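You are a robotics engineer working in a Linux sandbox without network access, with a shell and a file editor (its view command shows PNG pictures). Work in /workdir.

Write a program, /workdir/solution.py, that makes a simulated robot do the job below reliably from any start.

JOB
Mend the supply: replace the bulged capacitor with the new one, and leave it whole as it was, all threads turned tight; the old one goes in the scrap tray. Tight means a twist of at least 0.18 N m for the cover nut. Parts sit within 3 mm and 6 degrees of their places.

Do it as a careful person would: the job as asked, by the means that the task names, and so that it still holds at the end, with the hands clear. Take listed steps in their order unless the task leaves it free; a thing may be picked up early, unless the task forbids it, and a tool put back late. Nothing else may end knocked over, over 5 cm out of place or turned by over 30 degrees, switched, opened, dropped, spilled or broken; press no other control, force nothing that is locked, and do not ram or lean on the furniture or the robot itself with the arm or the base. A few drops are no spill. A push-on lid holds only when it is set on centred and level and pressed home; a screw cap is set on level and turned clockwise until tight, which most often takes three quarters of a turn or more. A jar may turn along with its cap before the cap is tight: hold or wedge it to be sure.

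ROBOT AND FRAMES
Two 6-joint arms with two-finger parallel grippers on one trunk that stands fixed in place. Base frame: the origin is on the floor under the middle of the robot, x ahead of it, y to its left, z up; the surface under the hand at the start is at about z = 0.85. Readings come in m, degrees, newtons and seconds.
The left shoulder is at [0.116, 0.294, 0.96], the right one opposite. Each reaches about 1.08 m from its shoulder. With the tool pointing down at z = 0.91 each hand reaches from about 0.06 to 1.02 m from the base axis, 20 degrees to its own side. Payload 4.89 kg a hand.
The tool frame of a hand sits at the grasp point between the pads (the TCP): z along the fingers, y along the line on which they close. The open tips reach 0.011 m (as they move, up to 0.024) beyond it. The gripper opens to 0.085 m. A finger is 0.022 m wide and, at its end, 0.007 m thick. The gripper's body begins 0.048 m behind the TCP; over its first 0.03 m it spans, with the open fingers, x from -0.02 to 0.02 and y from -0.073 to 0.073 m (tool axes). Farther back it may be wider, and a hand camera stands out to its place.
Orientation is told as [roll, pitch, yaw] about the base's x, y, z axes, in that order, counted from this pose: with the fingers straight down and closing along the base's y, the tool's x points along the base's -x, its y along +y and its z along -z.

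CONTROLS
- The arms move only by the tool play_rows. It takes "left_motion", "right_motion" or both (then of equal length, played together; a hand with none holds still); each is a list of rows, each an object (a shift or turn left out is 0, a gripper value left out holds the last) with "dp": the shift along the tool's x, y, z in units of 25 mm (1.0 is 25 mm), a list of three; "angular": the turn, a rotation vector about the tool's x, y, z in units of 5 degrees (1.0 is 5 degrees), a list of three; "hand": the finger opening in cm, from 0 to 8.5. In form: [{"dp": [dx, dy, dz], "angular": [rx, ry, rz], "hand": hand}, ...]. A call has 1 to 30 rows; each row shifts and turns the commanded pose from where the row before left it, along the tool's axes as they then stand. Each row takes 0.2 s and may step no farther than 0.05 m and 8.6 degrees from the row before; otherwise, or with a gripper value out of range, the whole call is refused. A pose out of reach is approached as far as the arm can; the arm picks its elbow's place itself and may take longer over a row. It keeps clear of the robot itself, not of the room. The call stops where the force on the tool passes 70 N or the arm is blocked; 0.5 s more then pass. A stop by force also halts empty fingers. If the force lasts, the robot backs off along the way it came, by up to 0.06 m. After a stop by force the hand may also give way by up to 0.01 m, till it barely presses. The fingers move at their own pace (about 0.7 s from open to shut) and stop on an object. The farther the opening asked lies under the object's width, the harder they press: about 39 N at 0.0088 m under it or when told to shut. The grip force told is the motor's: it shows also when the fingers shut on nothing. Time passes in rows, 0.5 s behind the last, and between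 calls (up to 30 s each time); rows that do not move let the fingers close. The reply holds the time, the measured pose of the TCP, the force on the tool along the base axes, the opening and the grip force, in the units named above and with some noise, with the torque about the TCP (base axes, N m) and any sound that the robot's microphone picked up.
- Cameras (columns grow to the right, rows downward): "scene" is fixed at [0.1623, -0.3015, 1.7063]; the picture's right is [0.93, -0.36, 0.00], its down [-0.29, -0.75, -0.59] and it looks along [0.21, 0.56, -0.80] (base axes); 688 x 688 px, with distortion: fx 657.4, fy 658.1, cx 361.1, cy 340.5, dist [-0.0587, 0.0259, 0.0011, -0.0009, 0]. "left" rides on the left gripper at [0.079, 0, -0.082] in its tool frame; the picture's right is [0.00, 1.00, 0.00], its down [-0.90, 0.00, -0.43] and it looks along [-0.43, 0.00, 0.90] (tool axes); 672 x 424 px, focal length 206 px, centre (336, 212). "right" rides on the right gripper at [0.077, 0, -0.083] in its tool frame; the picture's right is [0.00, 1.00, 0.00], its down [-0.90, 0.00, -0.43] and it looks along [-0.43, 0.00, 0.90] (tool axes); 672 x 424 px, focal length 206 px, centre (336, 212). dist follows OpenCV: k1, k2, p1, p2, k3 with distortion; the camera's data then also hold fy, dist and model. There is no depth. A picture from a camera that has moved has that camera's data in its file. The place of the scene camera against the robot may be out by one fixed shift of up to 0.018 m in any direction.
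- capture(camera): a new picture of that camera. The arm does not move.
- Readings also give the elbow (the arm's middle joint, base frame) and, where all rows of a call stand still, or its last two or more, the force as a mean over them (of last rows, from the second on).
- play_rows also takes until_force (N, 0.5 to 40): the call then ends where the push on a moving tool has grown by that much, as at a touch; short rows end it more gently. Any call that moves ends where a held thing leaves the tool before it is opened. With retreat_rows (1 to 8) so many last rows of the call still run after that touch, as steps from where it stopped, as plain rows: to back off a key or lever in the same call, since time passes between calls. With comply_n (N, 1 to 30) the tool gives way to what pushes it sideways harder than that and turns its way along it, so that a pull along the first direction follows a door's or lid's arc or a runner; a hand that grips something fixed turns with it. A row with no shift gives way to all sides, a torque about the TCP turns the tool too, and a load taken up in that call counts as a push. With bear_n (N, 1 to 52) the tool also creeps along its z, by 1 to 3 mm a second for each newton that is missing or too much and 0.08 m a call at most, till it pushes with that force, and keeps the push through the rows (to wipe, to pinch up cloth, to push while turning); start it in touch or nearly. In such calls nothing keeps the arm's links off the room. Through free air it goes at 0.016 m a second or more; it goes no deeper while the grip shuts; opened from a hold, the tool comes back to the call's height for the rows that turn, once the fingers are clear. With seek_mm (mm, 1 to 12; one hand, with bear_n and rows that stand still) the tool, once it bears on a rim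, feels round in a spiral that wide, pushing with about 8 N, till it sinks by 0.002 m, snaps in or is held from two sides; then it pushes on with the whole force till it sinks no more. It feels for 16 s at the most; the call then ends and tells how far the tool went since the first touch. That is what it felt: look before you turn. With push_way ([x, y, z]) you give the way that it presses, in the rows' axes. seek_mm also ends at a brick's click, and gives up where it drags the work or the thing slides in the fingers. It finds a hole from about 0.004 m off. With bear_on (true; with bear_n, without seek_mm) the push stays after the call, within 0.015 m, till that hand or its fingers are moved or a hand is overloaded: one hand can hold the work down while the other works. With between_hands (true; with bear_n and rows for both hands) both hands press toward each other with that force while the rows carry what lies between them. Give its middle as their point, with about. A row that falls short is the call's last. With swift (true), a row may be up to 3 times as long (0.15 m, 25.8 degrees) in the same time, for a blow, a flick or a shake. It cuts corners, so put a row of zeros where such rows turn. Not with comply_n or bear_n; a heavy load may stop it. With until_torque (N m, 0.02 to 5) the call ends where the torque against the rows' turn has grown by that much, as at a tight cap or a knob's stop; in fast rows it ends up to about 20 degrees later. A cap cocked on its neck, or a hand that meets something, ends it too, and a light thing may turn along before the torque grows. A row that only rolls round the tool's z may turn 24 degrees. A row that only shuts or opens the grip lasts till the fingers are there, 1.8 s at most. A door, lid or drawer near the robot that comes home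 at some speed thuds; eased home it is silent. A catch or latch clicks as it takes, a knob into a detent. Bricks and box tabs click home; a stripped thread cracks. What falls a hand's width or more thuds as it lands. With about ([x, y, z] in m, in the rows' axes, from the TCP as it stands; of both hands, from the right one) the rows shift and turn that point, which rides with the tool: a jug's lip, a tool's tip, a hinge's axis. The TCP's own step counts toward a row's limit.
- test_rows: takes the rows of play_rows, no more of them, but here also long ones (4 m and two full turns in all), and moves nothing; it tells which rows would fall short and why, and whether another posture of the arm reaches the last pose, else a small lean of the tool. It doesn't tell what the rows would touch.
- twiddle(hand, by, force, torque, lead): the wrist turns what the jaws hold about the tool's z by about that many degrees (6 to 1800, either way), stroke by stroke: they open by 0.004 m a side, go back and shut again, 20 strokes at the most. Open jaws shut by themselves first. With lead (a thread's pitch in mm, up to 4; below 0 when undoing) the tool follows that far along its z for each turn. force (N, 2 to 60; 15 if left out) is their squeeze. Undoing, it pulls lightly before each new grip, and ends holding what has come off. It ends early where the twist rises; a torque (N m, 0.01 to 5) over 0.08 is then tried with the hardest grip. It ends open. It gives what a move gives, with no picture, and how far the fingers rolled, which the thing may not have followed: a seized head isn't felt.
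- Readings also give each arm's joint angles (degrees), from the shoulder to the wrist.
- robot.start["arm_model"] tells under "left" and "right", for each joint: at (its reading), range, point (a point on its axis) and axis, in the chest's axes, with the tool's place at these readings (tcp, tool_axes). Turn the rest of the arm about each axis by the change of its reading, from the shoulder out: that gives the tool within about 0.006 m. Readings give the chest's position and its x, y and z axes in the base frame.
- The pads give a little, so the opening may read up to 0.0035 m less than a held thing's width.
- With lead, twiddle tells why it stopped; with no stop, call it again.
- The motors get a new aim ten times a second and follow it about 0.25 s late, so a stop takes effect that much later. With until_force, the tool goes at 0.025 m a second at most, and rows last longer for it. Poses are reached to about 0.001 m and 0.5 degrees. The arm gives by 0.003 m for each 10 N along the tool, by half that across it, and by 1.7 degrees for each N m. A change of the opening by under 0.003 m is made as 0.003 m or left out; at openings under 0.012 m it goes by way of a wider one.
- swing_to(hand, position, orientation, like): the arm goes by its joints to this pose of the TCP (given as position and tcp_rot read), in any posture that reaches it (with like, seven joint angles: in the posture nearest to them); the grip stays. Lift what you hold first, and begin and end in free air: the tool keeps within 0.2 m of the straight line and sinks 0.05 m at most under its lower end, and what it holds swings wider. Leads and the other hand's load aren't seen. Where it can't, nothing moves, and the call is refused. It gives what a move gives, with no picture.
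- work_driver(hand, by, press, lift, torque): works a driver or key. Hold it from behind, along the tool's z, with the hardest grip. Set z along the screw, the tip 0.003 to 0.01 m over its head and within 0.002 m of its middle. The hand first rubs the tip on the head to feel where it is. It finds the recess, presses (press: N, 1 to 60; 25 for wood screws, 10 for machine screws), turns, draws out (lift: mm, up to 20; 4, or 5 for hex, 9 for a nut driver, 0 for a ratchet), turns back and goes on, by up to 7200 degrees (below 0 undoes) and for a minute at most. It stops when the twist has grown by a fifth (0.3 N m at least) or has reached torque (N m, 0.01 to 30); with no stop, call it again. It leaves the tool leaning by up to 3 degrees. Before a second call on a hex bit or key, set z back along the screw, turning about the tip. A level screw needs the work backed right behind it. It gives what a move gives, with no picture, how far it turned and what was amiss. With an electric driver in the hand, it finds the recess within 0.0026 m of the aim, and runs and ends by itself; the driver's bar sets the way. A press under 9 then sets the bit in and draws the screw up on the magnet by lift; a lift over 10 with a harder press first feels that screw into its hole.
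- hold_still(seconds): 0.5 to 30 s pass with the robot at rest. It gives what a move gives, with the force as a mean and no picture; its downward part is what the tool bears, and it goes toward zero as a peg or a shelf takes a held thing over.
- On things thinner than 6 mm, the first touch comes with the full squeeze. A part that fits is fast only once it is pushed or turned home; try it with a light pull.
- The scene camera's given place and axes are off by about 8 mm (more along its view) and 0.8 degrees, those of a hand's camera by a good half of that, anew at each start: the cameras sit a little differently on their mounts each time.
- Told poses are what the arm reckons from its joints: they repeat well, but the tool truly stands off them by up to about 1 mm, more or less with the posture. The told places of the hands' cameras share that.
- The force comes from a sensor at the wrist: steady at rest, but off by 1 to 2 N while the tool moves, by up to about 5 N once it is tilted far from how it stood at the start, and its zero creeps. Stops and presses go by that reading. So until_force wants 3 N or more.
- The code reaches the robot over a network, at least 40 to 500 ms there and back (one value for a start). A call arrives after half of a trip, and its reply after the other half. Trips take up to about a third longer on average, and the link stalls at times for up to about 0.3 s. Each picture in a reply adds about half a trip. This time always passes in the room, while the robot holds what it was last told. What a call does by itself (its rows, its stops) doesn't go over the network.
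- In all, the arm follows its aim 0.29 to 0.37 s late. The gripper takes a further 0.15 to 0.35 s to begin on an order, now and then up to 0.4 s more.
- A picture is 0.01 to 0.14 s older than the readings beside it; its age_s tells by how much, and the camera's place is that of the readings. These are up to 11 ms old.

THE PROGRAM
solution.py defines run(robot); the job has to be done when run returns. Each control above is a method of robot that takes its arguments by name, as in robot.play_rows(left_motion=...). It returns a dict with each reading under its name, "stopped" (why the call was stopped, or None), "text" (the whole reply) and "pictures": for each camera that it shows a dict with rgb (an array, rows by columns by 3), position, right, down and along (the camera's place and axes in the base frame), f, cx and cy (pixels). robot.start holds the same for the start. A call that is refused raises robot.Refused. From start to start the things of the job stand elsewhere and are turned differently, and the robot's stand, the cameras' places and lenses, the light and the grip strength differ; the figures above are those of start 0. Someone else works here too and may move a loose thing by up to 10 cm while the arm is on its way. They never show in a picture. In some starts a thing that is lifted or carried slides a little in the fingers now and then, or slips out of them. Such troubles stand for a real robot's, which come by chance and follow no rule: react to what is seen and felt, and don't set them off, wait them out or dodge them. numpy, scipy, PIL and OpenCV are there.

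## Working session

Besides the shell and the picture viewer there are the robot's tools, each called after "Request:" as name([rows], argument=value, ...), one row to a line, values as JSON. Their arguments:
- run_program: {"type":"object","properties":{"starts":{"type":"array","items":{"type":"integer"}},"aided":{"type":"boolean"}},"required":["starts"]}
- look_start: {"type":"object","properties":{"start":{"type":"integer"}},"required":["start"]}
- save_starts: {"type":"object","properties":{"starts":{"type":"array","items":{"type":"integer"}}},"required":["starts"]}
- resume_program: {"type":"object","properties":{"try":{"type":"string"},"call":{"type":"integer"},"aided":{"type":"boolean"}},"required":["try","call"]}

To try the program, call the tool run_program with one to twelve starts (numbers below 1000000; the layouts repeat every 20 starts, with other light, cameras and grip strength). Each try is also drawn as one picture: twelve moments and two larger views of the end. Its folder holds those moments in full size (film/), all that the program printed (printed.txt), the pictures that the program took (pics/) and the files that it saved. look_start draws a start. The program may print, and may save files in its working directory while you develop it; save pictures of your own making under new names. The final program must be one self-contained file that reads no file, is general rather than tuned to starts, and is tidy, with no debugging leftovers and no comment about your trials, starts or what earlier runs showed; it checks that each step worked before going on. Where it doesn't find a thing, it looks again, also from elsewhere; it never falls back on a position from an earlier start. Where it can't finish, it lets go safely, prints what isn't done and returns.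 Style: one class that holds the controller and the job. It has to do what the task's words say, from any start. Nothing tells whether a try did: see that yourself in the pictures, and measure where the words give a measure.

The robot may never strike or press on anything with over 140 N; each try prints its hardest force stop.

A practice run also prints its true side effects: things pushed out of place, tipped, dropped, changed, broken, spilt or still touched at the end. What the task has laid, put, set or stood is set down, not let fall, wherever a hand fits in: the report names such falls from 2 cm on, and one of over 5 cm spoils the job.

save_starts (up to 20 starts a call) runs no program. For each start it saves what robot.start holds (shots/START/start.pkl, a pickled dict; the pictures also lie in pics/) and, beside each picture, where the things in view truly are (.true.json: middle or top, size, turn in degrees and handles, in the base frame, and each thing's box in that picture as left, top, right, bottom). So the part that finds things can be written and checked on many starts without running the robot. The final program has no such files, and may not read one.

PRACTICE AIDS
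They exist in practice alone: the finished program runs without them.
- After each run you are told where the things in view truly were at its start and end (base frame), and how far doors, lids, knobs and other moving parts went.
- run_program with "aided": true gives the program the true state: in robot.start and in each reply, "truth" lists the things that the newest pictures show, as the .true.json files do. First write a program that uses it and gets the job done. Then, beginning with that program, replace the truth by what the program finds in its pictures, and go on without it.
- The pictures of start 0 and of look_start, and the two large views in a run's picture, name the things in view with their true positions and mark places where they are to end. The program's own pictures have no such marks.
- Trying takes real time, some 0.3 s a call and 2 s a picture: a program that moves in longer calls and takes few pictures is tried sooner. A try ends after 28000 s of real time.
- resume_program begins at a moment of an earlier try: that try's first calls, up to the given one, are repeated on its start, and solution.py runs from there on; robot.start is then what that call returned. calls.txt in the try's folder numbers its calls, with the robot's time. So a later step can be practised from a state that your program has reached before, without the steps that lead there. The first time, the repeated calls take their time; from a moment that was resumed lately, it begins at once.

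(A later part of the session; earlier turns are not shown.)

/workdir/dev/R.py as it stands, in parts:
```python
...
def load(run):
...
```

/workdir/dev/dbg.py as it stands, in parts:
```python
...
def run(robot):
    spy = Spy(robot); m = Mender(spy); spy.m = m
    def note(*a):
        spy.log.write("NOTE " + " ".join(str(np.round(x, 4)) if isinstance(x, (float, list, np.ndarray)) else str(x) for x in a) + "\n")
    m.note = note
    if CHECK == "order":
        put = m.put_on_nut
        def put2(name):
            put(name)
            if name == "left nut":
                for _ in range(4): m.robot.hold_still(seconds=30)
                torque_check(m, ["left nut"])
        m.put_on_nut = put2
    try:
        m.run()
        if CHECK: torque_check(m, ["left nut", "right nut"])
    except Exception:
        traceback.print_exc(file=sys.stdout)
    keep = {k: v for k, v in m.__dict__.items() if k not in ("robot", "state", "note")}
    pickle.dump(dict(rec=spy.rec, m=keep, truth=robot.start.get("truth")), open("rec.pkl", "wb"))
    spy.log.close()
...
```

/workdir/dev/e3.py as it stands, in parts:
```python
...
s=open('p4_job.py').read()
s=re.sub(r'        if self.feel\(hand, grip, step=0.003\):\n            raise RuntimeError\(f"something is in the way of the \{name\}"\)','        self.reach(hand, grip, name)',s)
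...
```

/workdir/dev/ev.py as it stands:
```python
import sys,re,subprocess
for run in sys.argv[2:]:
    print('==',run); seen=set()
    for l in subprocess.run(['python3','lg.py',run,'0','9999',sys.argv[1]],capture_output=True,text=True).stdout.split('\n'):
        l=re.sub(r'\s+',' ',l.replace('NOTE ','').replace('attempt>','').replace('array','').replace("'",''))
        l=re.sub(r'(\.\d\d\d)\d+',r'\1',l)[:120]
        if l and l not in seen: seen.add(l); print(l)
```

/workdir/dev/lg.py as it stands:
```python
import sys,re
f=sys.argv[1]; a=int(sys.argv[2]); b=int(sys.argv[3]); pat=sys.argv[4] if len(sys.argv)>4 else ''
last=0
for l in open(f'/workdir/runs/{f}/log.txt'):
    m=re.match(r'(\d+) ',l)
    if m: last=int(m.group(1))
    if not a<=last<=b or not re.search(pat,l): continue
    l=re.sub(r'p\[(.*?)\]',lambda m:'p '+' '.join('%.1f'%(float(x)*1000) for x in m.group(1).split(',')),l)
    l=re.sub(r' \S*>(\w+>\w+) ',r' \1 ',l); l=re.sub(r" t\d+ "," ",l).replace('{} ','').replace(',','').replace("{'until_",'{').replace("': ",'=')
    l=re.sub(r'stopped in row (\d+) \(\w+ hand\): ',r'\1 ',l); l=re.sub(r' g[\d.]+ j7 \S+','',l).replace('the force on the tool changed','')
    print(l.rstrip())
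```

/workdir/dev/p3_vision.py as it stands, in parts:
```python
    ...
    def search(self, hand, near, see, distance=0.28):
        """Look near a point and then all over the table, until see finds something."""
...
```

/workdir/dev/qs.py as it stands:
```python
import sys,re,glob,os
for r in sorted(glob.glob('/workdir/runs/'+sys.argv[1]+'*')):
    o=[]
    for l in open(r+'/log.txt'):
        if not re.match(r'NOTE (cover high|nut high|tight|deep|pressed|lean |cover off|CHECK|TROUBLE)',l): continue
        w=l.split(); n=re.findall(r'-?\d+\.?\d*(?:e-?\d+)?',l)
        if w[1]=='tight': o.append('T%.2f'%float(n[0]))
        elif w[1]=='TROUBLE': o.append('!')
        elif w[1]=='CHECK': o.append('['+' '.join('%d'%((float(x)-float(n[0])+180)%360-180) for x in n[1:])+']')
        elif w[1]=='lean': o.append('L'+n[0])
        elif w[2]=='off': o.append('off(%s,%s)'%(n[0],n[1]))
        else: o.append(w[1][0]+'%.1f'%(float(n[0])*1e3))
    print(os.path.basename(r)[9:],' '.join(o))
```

```bash
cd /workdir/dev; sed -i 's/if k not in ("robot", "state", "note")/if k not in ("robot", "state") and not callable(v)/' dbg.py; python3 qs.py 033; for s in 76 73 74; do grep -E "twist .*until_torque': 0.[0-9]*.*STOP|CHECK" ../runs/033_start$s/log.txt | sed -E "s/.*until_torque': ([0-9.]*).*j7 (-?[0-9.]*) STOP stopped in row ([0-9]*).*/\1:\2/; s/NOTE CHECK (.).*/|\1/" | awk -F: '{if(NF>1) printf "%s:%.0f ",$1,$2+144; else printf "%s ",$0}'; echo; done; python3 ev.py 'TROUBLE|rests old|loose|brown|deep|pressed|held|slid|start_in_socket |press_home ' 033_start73
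```

```text
73 ! ! ! L-20 d-3.8 p5.4 p3.5 ! p-0.1 c0.4 off(-0.26,0.03) n-0.8 T0.44 [0 -1 -15 -15] n0.3 T0.38 [-1 -1 -2 -5] [0 -1 -2 -9]
74 L0 d-7.7 p-0.5 c0.2 off(0.44,-0.29) n0.3 T0.39 [-1 -2 -3 -5] n0.2 T0.36 [-1 -7 -10 -21] [0 0 -4 -4]
76 L0 d-7.3 p-0.4 c0.1 off(-0.36,0.9) n0.5 T0.43 [2 -1 -2 -7] n0.5 T0.31 [-6 -7 -10 -17] [-1 -1 -6 -9]
0.12:138 0.3:3 0.18:1 0.24:5 0.3:6 0.36:13 |l 0.12:146 0.3:40 0.18:7 0.24:1 0.3:3 0.36:12 |l 0.18:1 0.24:1 0.3:22 |r 
0.12:138 0.3:-0 0.18:1 0.24:2 0.3:21 0.36:1 |l 0.12:144 0.3:15 0.18:1 0.24:1 0.3:1 0.36:4 |l 0.18:0 0.24:1 0.3:1 0.36:8 |r 
0.12:143 0.3:10 0.18:1 0.24:1 0.3:1 0.36:3 |l 0.12:158 0.3:4 0.18:1 0.24:6 0.3:4 0.36:26 |l 0.18:1 0.24:1 0.3:7 0.36:7 |r 
== 033_start73
brown 0.204 -0.002
142 l travel>move p 490.0 159.3 985.5 r[-0.2 0.4 -14.2] F[-0.2 -0.4 -0.4] M[0.08 -0.05 0.0] w0.0 STOP 10 the held thing 
TROUBLE the old capacitor slipped out of the left hand
brown 0.087 -0.002
rests old capacitor 0.172 0.0 90 [622.087 145.288 862.290] 0.0
rests old capacitor 0.214 0.011 90 [482.123 60.119 873.290] 0.0
rests old capacitor 0.229 0.0 90 [422.934 73.23 862.290] 0.0
rests old capacitor 0.146 0.0 90 [610.041 158.335 862.290] 90.0
rests old capacitor 0.375 0.0 90 [426.932 92.291 862.290] 165.0
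loose old capacitor (165.000 ([ 0. -0. 0.])) 0.031 0
193 l travel>move p 426.6 92.4 984.9 r[0.2 0.1 165.1] F[0.1 0.0 -0.3] M[0.01 0.01 0.01] w0.039
194 l travel>move p 426.7 92.0 932.1 r[0.1 0.0 165.2] F[0.1 -0.4 -0.3] M[0.04 0.01 0.02] w0.039
195 l reach>feel {force=4.0} p 427.0 92.1 905.0 r[0.2 0.1 165.2] F[0.3 0.7 -0.2] M[-0.03 0.03 0.02] w0.039 STOP 13
TROUBLE something is in the way of the old capacitor
brown 0.086 -0.008
rests old capacitor 0.391 0.0 90 [426.921 92.293 862.290] 165.0
loose old capacitor (-15.000 ([ 0. -0. 0.])) 0.031 0
214 l travel>move p 426.8 91.9 985.3 r[-0.2 0.0 -15.0] F[0.1 -0.3 -0.4] M[0.06 -0.01 0.02] w0.039
215 l travel>move p 427.0 92.7 931.9 r[-0.2 0.0 -15.0] F[-0.2 0.0 -0.4] M[0.0 -0.04 0.03] w0.039
216 l reach>feel {force=4.0} p 427.4 92.8 904.0 r[-0.2 0.0 -14.9] F[-0.1 0.2 -0.5] M[0.01 -0.01 0.03] w0.039 STOP 14
brown 0.090 -0.018
rests old capacitor 0.399 0.0 90 [426.910 92.295 862.290] 165.0
loose old capacitor (165.000 ([ -5.176 -19.318 0. ])) 0.037 0
235 l travel>move p 404.0 97.8 985.5 r[0.0 20.1 164.9] F[0.9 -0.4 -1.4] M[0.06 0.07 0.03] w0.04
236 l travel>move p 403.3 98.5 928.1 r[0.1 20.0 165.0] F[0.6 -0.2 -0.8] M[0.04 0.06 0.04] w0.04
237 l reach>feel {force=4.0} p 420.8 93.9 880.4 r[0.1 20.0 165.0] F[-0.1 -0.3 -0.8] M[0.06 -0.05 0.05] w0.04
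238 l shut_on>fingers p 420.7 94.0 880.5 r[0.1 20.0 165.0] F[0.1 -0.1 -0.5] M[0.05 -0.03 0.04] w0.024
239 l pick_loose>move p 420.6 93.8 900.3 r[0.1 20.0 165.0] F[-0.1 -0.1 -1.5] M[0.02 -0.06 0.04] w0.024
240 l rise>move p 420.6 93.9 910.5 r[0.1 20.0 165.0] F[0.1 -0.3 -1.8] M[0.05 -0.07 0.06] w0.024
313 PIC left plug_in_new>start_in_socket>held_new>look
held [ -1.05 -0.13 -0.84 0.15 0.9 -117.69]
317 PIC left plug_in_new>start_in_socket>has_slid>look
slid 0.854 [-0.086 0.179 -0.000]
319 l plug_in_new>start_in_socket {bear_n=12 seek_mm=4} p 419.3 -46.1 925.5 r[-0.7 -0.4 119.1] F[1.3 7.2 5.4] M[0.34 -0.
320 l plug_in_new>start_in_socket {bear_n=24 comply_n=2} p 419.7 -46.6 924.2 r[0.1 0.7 119.7] F[-1.0 2.6 24.9] M[0.31 0.
deep -0.003
329 l plug_in_new>press_home {bear_n=33 comply_n=3} p 417.0 -41.1 942.5 r[0.0 -0.5 0.2] F[-2.1 1.5 32.6] M[0.13 0.05 0.1
pressed 0.005
330 l plug_in_new>press_home {bear_n=50 comply_n=3} p 416.1 -39.5 940.6 r[0.5 -0.4 0.4] F[-2.9 4.9 48.0] M[0.22 0.17 -0.
pressed 0.003
TROUBLE the new capacitor does not go home
339 l plug_in_new>press_home {bear_n=33 comply_n=3} p 411.7 -38.9 937.0 r[0.4 0.8 -0.1] F[-4.8 3.1 31.5] M[0.14 0.02 0.0
pressed -0.000
```

```bash
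cd /workdir/dev; python3 - <<'E'
import pickle,glob,numpy as np
for r in sorted(glob.glob('../runs/032*')):
    d=pickle.load(open(r+'/rec.pkl','rb'))
    z=[x['o']['right_moment'][2] for x in d['rec'] if x['where'].endswith('tighten>regrip') and x['o']['right_grip_width']>.03]
    print(r[-2:],'%.3f+-%.3f'%(np.mean(z),np.std(z)),end=' | ')
E
echo; sed -n '/^314 /,/^340 /p' ../runs/033_start73/log.txt | grep -v "^NOTE\|PIC\|rest\|back_off" | sed 's/attempt>//; s/plug_in_new>//; s/ g[0-9.]* j7.*STOP/ STOP/; s/ j7 [-0-9.]*//; s/, /,/g' | cut -c1-165; grep -A1 -h "seek_mm" ../runs/033_start73/calls.txt | cut -c1-300
```

```text
56 -0.011+-0.005 | 57 0.005+-0.005 | 58 -0.013+-0.008 | 59 0.008+-0.007 | 60 0.016+-0.009 | 61 -0.009+-0.007 | 62 0.007+-0.013 | 63 0.023+-0.008 | 71 -0.003+-0.010 | 
314 t630 l start_in_socket>travel>rise>move {} p[0.4148,-0.2387,1.0003] r[-45.1,0.1,0.1] F[-1.7,0.4,-1.4] M[-0.19,-0.08,0.24] w0.0248 g36.4  
315 t635 l start_in_socket>travel>move {} p[0.4165,-0.0406,1.0008] r[0.1,1.0,117.7] F[-0.4,-0.6,-0.9] M[0.11,-0.08,0.02] w0.0248 g36.7  
316 t636 l start_in_socket>travel>move {} p[0.4169,-0.0409,0.94] r[0.1,1.0,117.7] F[-0.1,-0.2,-0.5] M[0.03,-0.04,0.03] w0.0248 g37.1  
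318 t640 l start_in_socket>lower>feel {'until_force': 4.0} p[0.417,-0.0406,0.9284] r[0.1,0.9,117.8] F[-0.2,0.2,0.4] M[0.04,-0.06,0.09] w0.0248 STOP stopped in row 16
319 t658 l start_in_socket {'bear_n': 12,'seek_mm': 4} p[0.4193,-0.0461,0.9255] r[-0.7,-0.4,119.1] F[1.3,7.2,5.4] M[0.34,-0.12,0.07] w0.0248 g36.5  
320 t660 l start_in_socket {'bear_n': 24,'comply_n': 2} p[0.4197,-0.0466,0.9242] r[0.1,0.7,119.7] F[-1.0,2.6,24.9] M[0.31,0.02,0.17] w0.0248 g36.5  
321 t662 l start_in_socket>ease>press {} p[0.4199,-0.0464,0.9242] r[0.4,0.9,119.5] F[2.3,-1.8,6.7] M[-0.07,-0.07,0.17] w0.0248 g37.1  
322 t664 l start_in_socket>feel {'until_force': 3} p[0.4197,-0.0464,0.9242] r[0.3,0.9,119.7] F[2.5,-0.3,0.0] M[0.04,-0.13,0.13] w0.0248 STOP stopped in row 8 (left h
323 t665 l release>fingers {} p[0.4189,-0.0461,0.9241] r[0.7,0.8,119.2] F[0.4,0.2,-0.2] M[-0.02,0.05,0.03] w0.0331 g0.0  
324 t667 l press_home>travel>rise>move {} p[0.4191,-0.0461,0.9853] r[0.7,0.8,119.2] F[-0.1,0.1,-1.0] M[-0.01,0.0,0.01] w0.0331 g0.1  
325 t671 l press_home>travel>move {} p[0.4166,-0.0402,0.9861] r[-0.1,0.3,-0.1] F[0.4,-0.3,-0.8] M[0.05,0.04,0.02] w0.0 g26.4  
326 t672 l press_home>travel>move {} p[0.4158,-0.0398,0.9665] r[0.0,0.3,0.0] F[0.2,-0.2,-0.1] M[0.03,0.01,0.02] w0.0 g26.6  
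327 t674 l press_home>lower>feel {'until_force': 4.0} p[0.4156,-0.0396,0.9513] r[0.1,-0.2,0.0] F[0.0,0.2,-0.8] M[0.01,-0.02,0.02] w0.0 g26.5  
328 t676 l press_home>lower>feel {'until_force': 4.0} p[0.416,-0.0399,0.9436] r[0.1,-0.2,0.0] F[0.3,-0.1,0.4] M[0.03,-0.03,0.03] w0.0 STOP stopped in row 11 (left ha
329 t679 l press_home {'bear_n': 33,'comply_n': 3} p[0.417,-0.0411,0.9425] r[0.0,-0.5,0.2] F[-2.1,1.5,32.6] M[0.13,0.05,0.15] w0.0 g26.4  
330 t681 l press_home {'bear_n': 50,'comply_n': 3} p[0.4161,-0.0395,0.9406] r[0.5,-0.4,0.4] F[-2.9,4.9,48.0] M[0.22,0.17,-0.02] w0.0 g27.0  
335 t693 l press_home>travel>move {} p[0.4152,-0.0402,0.986] r[0.0,0.2,0.0] F[-0.3,0.0,-0.3] M[0.0,-0.04,0.04] w0.0 g26.3  
336 t694 l press_home>travel>move {} p[0.4164,-0.0399,0.9669] r[-0.1,0.2,0.0] F[0.3,-0.3,-0.3] M[0.07,-0.01,0.03] w0.0 g26.4  
337 t696 l press_home>lower>feel {'until_force': 4.0} p[0.4156,-0.0399,0.9508] r[-0.1,0.2,0.0] F[-0.1,0.2,-0.1] M[-0.01,-0.02,0.0] w0.0 g27.0  
338 t700 l press_home>lower>feel {'until_force': 4.0} p[0.4157,-0.0397,0.9401] r[-0.1,0.2,0.0] F[-0.2,-0.3,0.8] M[0.09,-0.04,0.0] w0.0 STOP stopped in row 15 (left h
339 t702 l press_home {'bear_n': 33,'comply_n': 3} p[0.4117,-0.0389,0.937] r[0.4,0.8,-0.1] F[-4.8,3.1,31.5] M[0.14,0.02,0.01] w0.0 g26.8  snap
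340 t704 l press_home>ease>press {} p[0.4118,-0.0385,0.9371] r[0.6,1.1,-0.2] F[-0.5,-1.3,8.4] M[-0.02,-0.05,0.02] w0.0 g26.4  
```

```bash
cd /workdir/dev; python3 - <<'E'
import glob,re,numpy as np
for r in sorted(glob.glob('../runs/02[6-9]*')+glob.glob('../runs/03*')):
    L=open(r+'/log.txt').read().split('\n')
    for i,l in enumerate(L):
        if 'seek_mm' in l:
            g=lambda s:np.array(eval(re.search(r' p(\[.*?\])',s).group(1)))*1e3
            t=lambda s:int(s.split()[1][1:])
            deep=float([x for x in L[i:i+5] if x.startswith('NOTE deep')][0].split()[2])*1e3
            ease=g(L[i+2]); goal=ease[2]-deep
            a,b,c=g(L[i-1]),g(l),g(L[i+1])
            snap=[k for k,x in enumerate(L[i:i+22]) if x.rstrip().endswith('snap')]
            print(r[8:11],r[17:],'touch %.1f seek %ds %s z%.1f push z%.1f snap%s'%(a[2]-goal,t(l)-t(L[i-1]),(b-a)[:2].round(1),b[2]-goal,c[2]-goal,snap),end=' || ' if i%2 else '\n')
E
```

```text
026 25 touch -1.6 seek 8s [ 0.2 -1.9] z-2.6 push z-7.4 snap[1] || 026 30 touch -1.1 seek 10s [-0.6  2.1] z-5.8 push z-7.1 snap[0] || 026 32 touch -1.1 seek 18s [-0.8 -1.9] z-4.9 push z-6.9 snap[1] || 026 33 touch -1.4 seek 11s [0.4 0.7] z-6.5 push z-7.6 snap[0]
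028 4 touch -1.4 seek 17s [ 6.1 -2.6] z-5.6 push z-5.5 snap[13]
028 8 touch 0.3 seek 18s [-6.1  1. ] z-5.2 push z-7.1 snap[11]
029 14 touch -0.6 seek 8s [ 0.  -1.2] z-2.7 push z-7.1 snap[1]
029 7 touch -1.4 seek 9s [1.6 0.3] z-4.3 push z-7.4 snap[1]
030 44 touch -0.1 seek 18s [ 3.  -0.2] z-3.1 push z-6.6 snap[11]
030 45 touch 1.1 seek 17s [-2.8  2.9] z-4.9 push z-6.7 snap[1]
030 46 touch -1.4 seek 8s [-1.3 -1.9] z-3.2 push z-7.2 snap[1]
030 47 touch -1.2 seek 7s [1.  0.8] z-2.8 push z-7.1 snap[1]
030 48 touch -1.0 seek 14s [-0.2  2.5] z-4.7 push z-7.1 snap[1] || 030 49 touch -1.3 seek 17s [-0.9 -0.7] z-5.3 push z-8.4 snap[1] || 030 55 touch -1.2 seek 17s [-0.1 -1.9] z-5.9 push z-8.4 snap[1] || 031 50 touch -1.3 seek 13s [-0.8 -0.6] z-4.4 push z-7.9 snap[1]
031 52 touch -1.4 seek 7s [ 1.1 -0.6] z-2.8 push z-7.2 snap[1]
031 53 touch -1.7 seek 16s [ 0.2 -3.9] z-7.2 push z-7.4 snap[0] || 032 56 touch -0.9 seek 18s [ 0.2 -1.6] z-4.1 push z-6.7 snap[1] || 032 57 touch -0.5 seek 7s [ 1.  -1.2] z-2.4 push z-7.2 snap[1] || 032 58 touch -1.1 seek 7s [ 0.6 -2.1] z-2.7 push z-5.2 snap[11] || 032 59 touch 0.5 seek 18s [1.3 0.3] z-4.4 push z-8.8 snap[1]
032 60 touch -1.3 seek 18s [0.  1.7] z-4.8 push z-8.3 snap[1]
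032 61 touch -1.0 seek 17s [-0.2  0.8] z-4.6 push z-8.9 snap[1]
032 62 touch -1.0 seek 7s [ 1.4 -1.4] z-2.7 push z-4.2 snap[11] || 032 63 touch -0.6 seek 7s [ 0.7 -2.3] z-2.1 push z-3.9 snap[11]
032 71 touch -1.1 seek 17s [0.7 1.5] z-4.3 push z-8.3 snap[1]
033 73 touch 0.4 seek 18s [ 2.3 -5.5] z-2.5 push z-3.8 snap[]
033 74 touch -1.5 seek 17s [ 2.1 -0.6] z-6.3 push z-7.7 snap[1]
033 76 touch -1.6 seek 14s [1.7 3.2] z-4.5 push z-7.2 snap[1]
```

```bash
cd /workdir/dev; ls; cat build.sh; wc -l p*.py
```

```text
R.py
build.sh
c1.py
dbg.py
e1.py
e2.py
e3.py
e4.py
ed.py
ev.py
lg.py
lib0.py
m.png
m2.png
mont.py
o1.py
o2.py
o3.py
o4.py
p1_head.py
p2_motion.py
p3_old.txt
p3_vision.py
p4_job.py
p4_old.txt
qs.py
r0.png
r1.png
sc0.png
sc1.png
sc2.png
sc3.png
summ.py
t1.py
t10.py
t11.py
t12.py
t2.py
t3.py
t4.py
t5.py
t6.py
t7.py
t8.py
t9.py
tr.py
v0.py
v25
#!/bin/bash
cd /workdir/dev
cat p1_head.py p2_motion.py p3_vision.py p4_job.py > ../solution.py
[ "$1" = dbg ] && cat dbg.py >> ../solution.py
python3 -m py_compile ../solution.py && python3 -m pyflakes ../solution.py 2>/dev/null; wc -l ../solution.py
  214 p1_head.py
  189 p2_motion.py
  319 p3_vision.py
  655 p4_job.py
 1377 total
```

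```bash
cd /workdir/dev; cat p1_head.py p2_motion.py
```

```text
"""Replace the bulged capacitor of a power supply with two arms and their hand cameras."""
from itertools import product
from types import SimpleNamespace

import cv2
import numpy as np
from scipy.ndimage import map_coordinates
from scipy.optimize import least_squares
from scipy.spatial.transform import Rotation

# Sizes of the parts in metres. The supply's frame lies in the middle of the label on the
# cover, with x toward the top of its lettering and y along the cover.
LABEL = np.array([0.0195, 0.0953])
COVER = np.array([0.044, 0.194, 0.024])
COVER_HEIGHT = 0.070
STUDS = {"right nut": -0.082, "left nut": 0.082}
SOCKETS = (-0.046, 0.0, 0.046)
NUT_RADIUS, NUT_HEIGHT, NUT_BORE, NUT_PITCH, NUT_START = 0.013, 0.016, 0.0025, 0.0007, 0.0045
CAN_RADIUS, CAN_LENGTH, DISC_RADIUS, PIN_LENGTH = 0.0125, 0.040, 0.009, 0.007
CAN_TOP = -0.007
VENT_ANGLE = 20
TRAY = np.array([0.110, 0.090, 0.026])

# The board and what is fixed on it, as boxes: x from, x to, y from, y to, height above the table.
BOARD = (-0.035, 0.08, -0.105, 0.105, 0.011)
LID = (-COVER[0] / 2, COVER[0] / 2, -COVER[1] / 2, COVER[1] / 2, COVER_HEIGHT)
FIXTURES = [(0.043, 0.076, 0.035, 0.088, 0.048), (0.052, 0.076, -0.092, -0.044, 0.04),
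            (0.059, 0.078, -0.037, 0.025, 0.026)]
FIXTURES += [(-0.004, 0.004, y - 0.004, y + 0.004, 0.08) for y in STUDS.values()]

# Round things: their cylinders (radius, z from, z to), the tilts at which they can rest, the tilt wanted, how many
# pixels wide their light marks are, and how well they have to stand out: lying as wanted, and lying otherwise.
NUT = SimpleNamespace(bodies=[(0.0125, -0.002, 0.007), (0.0065, -0.008, -0.002)], tilts=(0, 45, 90, 180),
                      wanted=0, marks=3, contrast=(0.29, 0.29))
OLD = SimpleNamespace(bodies=[(0.0118, -0.019, 0.019)], tilts=(0, 70, 90), wanted=90, marks=9, contrast=(0.29, 0.29))
NEW = SimpleNamespace(bodies=OLD.bodies, tilts=(0, 27, 70, 90), wanted=90, marks=13, contrast=(0.12, 0.21))
SHAPES = {"right nut": NUT, "left nut": NUT, "old capacitor": OLD, "new capacitor": NEW}

# The gripper: how far its tips reach past the TCP, a tip's thickness and half width, the room it needs.
TIP, FINGER, PAD, KNUCKLE = 0.0238, 0.007, 0.011, 0.08
GIVE = 0.0003
ARM, HAND = 0.91, 0.27
CLEAR, CARRY = 0.135, 0.12
NUT_GRIP, CAN_GRIP, TOP_GRIP = TIP + 0.002, 0.008, 0.0068
STROKE = 144
TIGHT = 0.30
LOOKOUTS = [(-0.02, -0.25), (0.11, -0.05), (-0.02, 0.0), (-0.02, 0.2), (0.11, 0.15), (0.11, -0.35), (-0.02, -0.5)]

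UP = np.array([0.0, 0.0, 1.0])
IN_PLANE = [0.004, 0.004, 1e-5, 0.01, 0.01, 0.01]
FINGERS_DOWN = np.diag([-1.0, 1.0, -1.0])
SIDE = {"left": 1, "right": -1}


def wrap(angle):
    return (angle + 180.0) % 360.0 - 180.0


def frame(position=(0, 0, 0), turn=(0, 0, 0)):
    """A 4 x 4 pose from a position and a rotation vector in degrees."""
    pose = np.eye(4)
    pose[:3, :3] = Rotation.from_rotvec(np.array(turn, float), degrees=True).as_matrix()
    pose[:3, 3] = position
    return pose


def tool_pose(position, yaw, lean=(0, 0, 0)):
    """Fingers down, turned by yaw and then leant by a rotation vector."""
    pose = frame(position, lean) @ frame(turn=yaw * UP)
    pose[:3, :3] = pose[:3, :3] @ FINGERS_DOWN
    return pose


def yaw_and_lean(pose):
    """The inverse of tool_pose."""
    axis = np.cross(-UP, pose[:3, 2])
    sine = np.linalg.norm(axis)
    lean = axis / max(sine, 1e-12) * np.degrees(np.arctan2(sine, -pose[2, 2]))
    return bearing(-(frame(turn=-lean) @ pose)[:3, 0]), lean


def bearing(vector):
    return float(np.degrees(np.arctan2(vector[1], vector[0])))


def toward(angle):
    return np.array([np.cos(np.radians(angle)), np.sin(np.radians(angle)), 0.0])


def apply(pose, points):
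    return np.asarray(points, float) @ pose[:3, :3].T + pose[:3, 3]


def raised(pose, height):
    return frame(height * UP) @ pose


def circle(radius, z=0.0, count=48):
    angle = np.arange(count) * 2 * np.pi / count
    return np.c_[radius * np.cos(angle), radius * np.sin(angle), np.full(count, z)]


def spiral(step):
    """Level shifts to try in turn, beginning with none."""
    return step * np.array([(0, 0, 0), (1, 0, 0), (-1, 0, 0), (0, 1, 0), (0, -1, 0), (2, 0, 0), (-2, 0, 0)], float)


def rectangle(size, z=0.0):
    return np.c_[np.array([[-1, -1], [1, -1], [1, 1], [-1, 1]]) * size[:2] / 2, np.full(4, z)]


def cylinder(radius, low, high):
    return np.r_[circle(radius, low), circle(radius, high)]


def grid(half, pitch):
    """Points of the plane z = 0 round the origin, as rows along x and columns along y."""
    x, y = (np.arange(-size, size + pitch / 2, pitch) for size in np.broadcast_to(half, 2))
    return np.stack(np.broadcast_arrays(x[:, None], y[None, :], 0.0), -1)


def disc(diameter):
    return cv2.getStructuringElement(cv2.MORPH_ELLIPSE, (diameter, diameter))


def silhouette(size, bodies):
    """A mask of the hulls of several sets of pixels."""
    mask = np.zeros(size, np.uint8)
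    for pixels in bodies:
        cv2.fillConvexPoly(mask, cv2.convexHull(np.round(pixels * 16).astype(np.int32)), 1, shift=4)
    return mask


def standing_out(image, mask, inward, outward):
    """For each place of an image, by how much it is brighter within a mask's outline than beyond it."""
    mask = np.pad(mask, outward)
    inner, outer = mask - cv2.erode(mask, disc(2 * inward + 1)), cv2.dilate(mask, disc(2 * outward + 1)) - mask
    return cv2.filter2D(image, -1, inner / inner.sum() - outer / outer.sum(), borderType=cv2.BORDER_CONSTANT)


def project(view, points):
    local = (np.asarray(points, float) - view.pose[:3, 3]) @ view.pose[:3, :3]
    return view.centre + view.f * local[..., :2] / np.maximum(local[..., 2:], 1e-4)


def on_plane(view, pixels, height):
    flat = (np.asarray(pixels, float) - view.centre) / view.f
    ray = np.concatenate([flat, np.ones_like(flat[..., :1])], -1) @ view.pose[:3, :3].T
    return view.pose[:3, 3] + ray * (height - view.pose[2, 3]) / np.minimum(ray[..., 2:], -1e-3)


def sample(image, pixels):
    return map_coordinates(image, [pixels[..., 1], pixels[..., 0]], order=1, mode="nearest")


def fit_outlines(parts, guess, spread, reaches=(5, 3, 2, 2)):
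    """Fit convex outlines to the edges of pictures.

    Each part is an image that is bright inside the outline and a function from the
    parameters to the pixels that the outline encloses. Spread is how far each parameter is
    expected to lie from its guess. Gives the parameters and, for each part, the share of
    its outline that lies on an edge.
    """
    guess, spread = np.array(guess, float), np.array(spread, float)
    scaled = np.zeros(len(guess))
    for reach in reaches:
        marks = [edge_marks(image, shape(guess + scaled * spread), reach) for image, shape in parts]
        weight = np.concatenate([mark.weight for mark in marks])

        def misses(values):
            return np.concatenate([
                ((mark.blend @ shape(guess + values * spread) - mark.edge) * mark.normal).sum(1)
                for mark, (_, shape) in zip(marks, parts)])

        for softness in (reach / 2, reach / 3, reach / 4):
            miss = misses(scaled)
            slope = np.array([misses(scaled + 1e-3 * unit) - miss for unit in np.eye(len(guess))]) * 1e3
            weighted = slope * weight / (1 + (miss / softness) ** 2)
            scaled -= np.linalg.solve(weighted @ slope.T + np.eye(len(guess)), weighted @ miss + scaled)
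    hits = (np.abs(misses(scaled)) < 0.8) & (weight > 0.1)
    ends = np.cumsum([len(mark.weight) for mark in marks])[:-1]
    return guess + scaled * spread, [float(part.mean()) for part in np.split(hits, ends)]


def edge_marks(image, pixels, reach):
    """Search across the hull of these pixels for the places where the image falls off."""
    hull = cv2.convexHull(pixels.astype(np.float32), returnPoints=False).ravel()
    after = np.roll(hull, -1)
    sides = pixels[after] - pixels[hull]
    lengths = np.linalg.norm(sides, axis=1) + 1e-9
    ends = np.cumsum(lengths)
    count = int(np.clip(ends[-1] / 1.5, 16, 240))
    along = (np.arange(count) + 0.5) * ends[-1] / count
    side = np.searchsorted(ends, along)
    share = 1 - (ends[side] - along) / lengths[side]
    blend = np.zeros((count, len(pixels)))
    blend[np.arange(count), hull[side]] = 1 - share
    blend[np.arange(count), after[side]] += share
    points = blend @ pixels
    normal = sides[side][:, ::-1] * [1, -1] / lengths[side, None]
    normal *= np.sign(((points - points.mean(0)) * normal).sum(1))[:, None]
    steps = np.arange(-reach - 1.5, reach + 1.6, 0.25)
    profile = sample(image, points[:, None] + steps[:, None] * normal[:, None])
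    fall, steps = np.maximum(profile[:, :-4] - profile[:, 4:], 0), steps[2:-2]
    peak = steps[4:-4][fall[:, 4:-4].argmax(1)]
    strength = fall[:, 4:-4].max(1)
    crest = np.maximum(fall - 0.5 * strength[:, None], 0) * (np.abs(steps - peak[:, None]) < 1.6)
    offset = (crest * steps).sum(1) / (crest.sum(1) + 1e-9)
    inside = ((points > 2) & (points < np.array(image.shape[::-1]) - 3)).all(1)
    weight = np.minimum(strength / max(np.percentile(strength, 75), 6.0), 1) ** 2 * inside
    return SimpleNamespace(blend=blend, normal=normal, weight=weight,
                           edge=points + offset[:, None] * normal)


class Mender:
    """Controls the robot and does the job."""

    def __init__(self, robot):
        self.robot = robot
        self.state = dict(robot.start)
        self.aim = {hand: self.tool(hand) for hand in SIDE}
        self.held = {hand: None for hand in SIDE}
        self.mount = {hand: np.eye(4) for hand in SIDE}
        self.camera = {
            hand: np.linalg.inv(self.tool(hand)) @ self.told_pose(robot.start["pictures"][hand])
            for hand in SIDE}
        self.supply = {}
        self.table = 0.85
        self.edge = -np.inf
        self.bulky = {hand: np.zeros((0, 3)) for hand in SIDE}
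        self.blocked = []
        self.fitted = {"right nut", "left nut", "cover", "old capacitor"}
        self.places = {}
        self.turns = dict.fromkeys(STUDS, 0.0)
        self.cover_home = None
        self.cover_yaw = None
        self.socket = None
        self.seat = None

    # Moving

    def tool(self, hand):
        pose = frame(self.state[hand + "_position"])
        turn = Rotation.from_euler("xyz", self.state[hand + "_tcp_rot"], degrees=True)
        pose[:3, :3] = turn.as_matrix() @ FINGERS_DOWN
        return pose

    def shoulder(self, hand):
        return np.add(self.state["chest position"], self.robot.start["arm_model"][hand]["point"][0])

    def heading(self, hand, position):
        """The yaw at which the wrist is in the middle of its range at this position."""
        arm = self.robot.start["arm_model"][hand]
        offset = np.dot(np.subtract(arm["point"][-1], arm["point"][0]), arm["axis"][1])
        reach = (position - self.shoulder(hand))[:2]
        return bearing(reach) - np.degrees(np.arcsin(np.clip(offset / np.linalg.norm(reach), -1, 1)))

    def wrist(self, hand, position, yaw):
        return wrap(yaw - self.heading(hand, position))

    def play(self, hand, rows, **limits):
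        """Play rows and keep track of the commanded pose. True if the call was stopped."""
        for first in range(0, len(rows), 30):
            part = rows[first:first + 30]
            reply = self.robot.play_rows(**{hand + "_motion": part}, **limits)
            self.state.update(reply)
            for row in part:
                self.aim[hand] = self.aim[hand] @ frame(
                    np.multiply(row.get("dp", (0, 0, 0)), 0.025), np.multiply(row.get("angular", (0, 0, 0)), 5))
            astray = np.linalg.norm(self.aim[hand][:3, 3] - self.tool(hand)[:3, 3]) > 0.003
            if reply["stopped"] or (astray and np.linalg.norm(self.state[hand + "_force"]) < 4):
                self.aim[hand] = self.tool(hand)
            if reply["stopped"]:
                return True
        return False

    def rows_to(self, hand, goal, step):
        """Rows along a straight line that never take the wrist past the end of its range."""
        start = self.aim[hand]
        (yaw_a, lean_a), (yaw_b, lean_b) = yaw_and_lean(start), yaw_and_lean(goal)
        a, b = start[:3, 3], goal[:3, 3]
        swing = wrap(self.heading(hand, b) - self.heading(hand, a))
        turn = swing + self.wrist(hand, b, yaw_b) - self.wrist(hand, a, yaw_a)
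        angle = abs(turn) + np.linalg.norm(lean_b - lean_a)
        count = int(max(np.ceil(np.linalg.norm(b - a) / step), np.ceil(angle / 8.3), 1))
        rows, last = [], start
        for share in np.arange(1, count + 1) / count:
            pose = tool_pose(a + share * (b - a), yaw_a + share * turn, lean_a + share * (lean_b - lean_a))
            change = np.linalg.inv(last) @ pose
            shift = np.round(change[:3, 3], 4)  # the robot takes shifts in tenths of a millimetre
            angular = Rotation.from_matrix(change[:3, :3]).as_rotvec(degrees=True)
            rows.append({"dp": (shift / 0.025).tolist(), "angular": (angular / 5).tolist()})
            last = last @ frame(shift, angular)
        return rows

    def correct(self, hand):
        """Draw the reckoned command toward the pose that the hand really has in free air."""
        miss = np.linalg.inv(self.aim[hand]) @ self.tool(hand)
        turn = Rotation.from_matrix(miss[:3, :3]).as_rotvec(degrees=True)
        self.aim[hand] = self.aim[hand] @ frame(0.75 * miss[:3, 3], 0.5 * turn)

    def move(self, hand, goal, opening=None, step=0.03):
        """Go through free air, and make sure that the hand got there with what it holds."""
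        rows = self.rows_to(hand, goal, step)
        if opening is not None:
            rows[0]["hand"] = opening * 100
        stopped = self.play(hand, rows)
        self.check_hold(hand)
        if stopped or np.linalg.norm(self.tool(hand)[:3, 3] - goal[:3, 3]) > 0.008:
            raise RuntimeError(f"the {hand} hand did not get to where it was sent")
        self.correct(hand)

    def press(self, hand, goal):
        """Go a short way while in touch with something."""
        self.play(hand, self.rows_to(hand, goal, 0.002))

    def ease(self, hand):
        """Take the push off a hand that bears down on something."""
        self.aim[hand] = self.tool(hand)
        self.press(hand, raised(self.aim[hand], GIVE * self.state[hand + "_force"][2]))
        self.aim[hand] = self.tool(hand)

    def feel(self, hand, goal, force=4.0, step=0.001):
        """Go toward a pose until something is touched. True on a touch."""
        touched = self.play(hand, self.rows_to(hand, goal, step), until_force=force)
        self.check_hold(hand)
        return touched

    def reach(self, hand, grip, name, short=0.0):
        """Bring the open fingers round a thing; they may stop a little short."""
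        if self.feel(hand, grip, step=0.0025):
            if np.linalg.norm((self.tool(hand) - grip)[:3, 3]) > short:
                self.blocked.append(grip)
                raise RuntimeError(f"something is in the way of the {name}")
            self.press(hand, raised(self.aim[hand], 0.001))

    def lower(self, hand, goal, beyond=0.004):
        """Come down on a pose where a touch is due. Gives how far above it the hand stopped."""
        for height, step in ((0.014, 0.004), (-beyond, 0.001)):
            if self.aim[hand][2, 3] > goal[2, 3] + height and self.feel(hand, raised(goal, height), step=step):
                break
        return self.tool(hand)[2, 3] - goal[2, 3]

    def rise(self, hand, height, step=0.02):
        """Go straight up to a height above the table."""
        gain = self.table + height - self.aim[hand][2, 3]
        if gain > 0.002:
            self.move(hand, raised(self.aim[hand], gain), step=step)

    def travel(self, hand, goal, opening=None, height=CLEAR):
        """Go up to a clear height, across, and down to the goal."""
        self.rise(hand, height)
        short = self.table + height - goal[2, 3]
        self.move(hand, raised(goal, max(short, 0)), opening)
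        if short > 0:
            self.move(hand, goal)

    def rest(self, hand):
        """Take a hand out of the other's way."""
        position = np.array([0.45, 0.48 * SIDE[hand], self.table + 0.3])
        if np.linalg.norm(self.tool(hand)[:3, 3] - position) > 0.01:
            self.rise(hand, 0.18)
            self.move(hand, tool_pose(position, 0), step=0.045)

    def fingers(self, hand, opening):
        self.play(hand, [{"hand": opening * 100}])

    def shut_on(self, hand, name, width):
        self.fingers(hand, 0)
        self.places[name] = np.append(self.tool(hand)[:2, 3], self.table)
        if abs(self.state[hand + "_grip_width"] - width) > 0.0035:
            self.fingers(hand, min(width + 0.012, 0.085))
            raise RuntimeError(f"the grip on the {name} failed")

    def grasp(self, hand, name, width, height, spot=None, lean=0.0):
        """Take hold of a thing, and note how to set it down: the TCP's height then, a free spot, the lean."""
        self.shut_on(hand, name, width)
        self.held[hand] = SimpleNamespace(name=name, width=width, height=height, spot=spot, lean=lean)

    def release(self, hand, margin=0.012):
        held, self.held[hand] = self.held[hand], None
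        self.places[held.name] = np.append(self.tool(hand)[:2, 3], self.table)
        self.fingers(hand, held.width + margin)

    def check_hold(self, hand):
        held = self.held[hand]
        if held and self.state[hand + "_grip_width"] < held.width - 0.006:
            self.held[hand] = None
            self.places[held.name] = np.append(self.tool(hand)[:2, 3], self.table)
            raise RuntimeError(f"the {held.name} slipped out of the {hand} hand")

    def back_off(self, hand):
        """Draw a hand back from its work; it keeps only what comes along freely."""
        if self.tool(hand)[2, 3] > self.table + CLEAR - 0.005:
            return
        width = self.state[hand + "_grip_width"]
        if not self.held[hand] and self.state[hand + "_gripper_force"] > 5 and width > 0.003:
            self.fingers(hand, min(width + 0.008, 0.085))
        self.aim[hand] = self.tool(hand)
        if self.feel(hand, self.aim[hand] @ frame(-0.02 * UP), step=0.002) and self.held[hand]:
            self.release(hand)
        self.move(hand, self.aim[hand] @ frame(-0.04 * UP))
```

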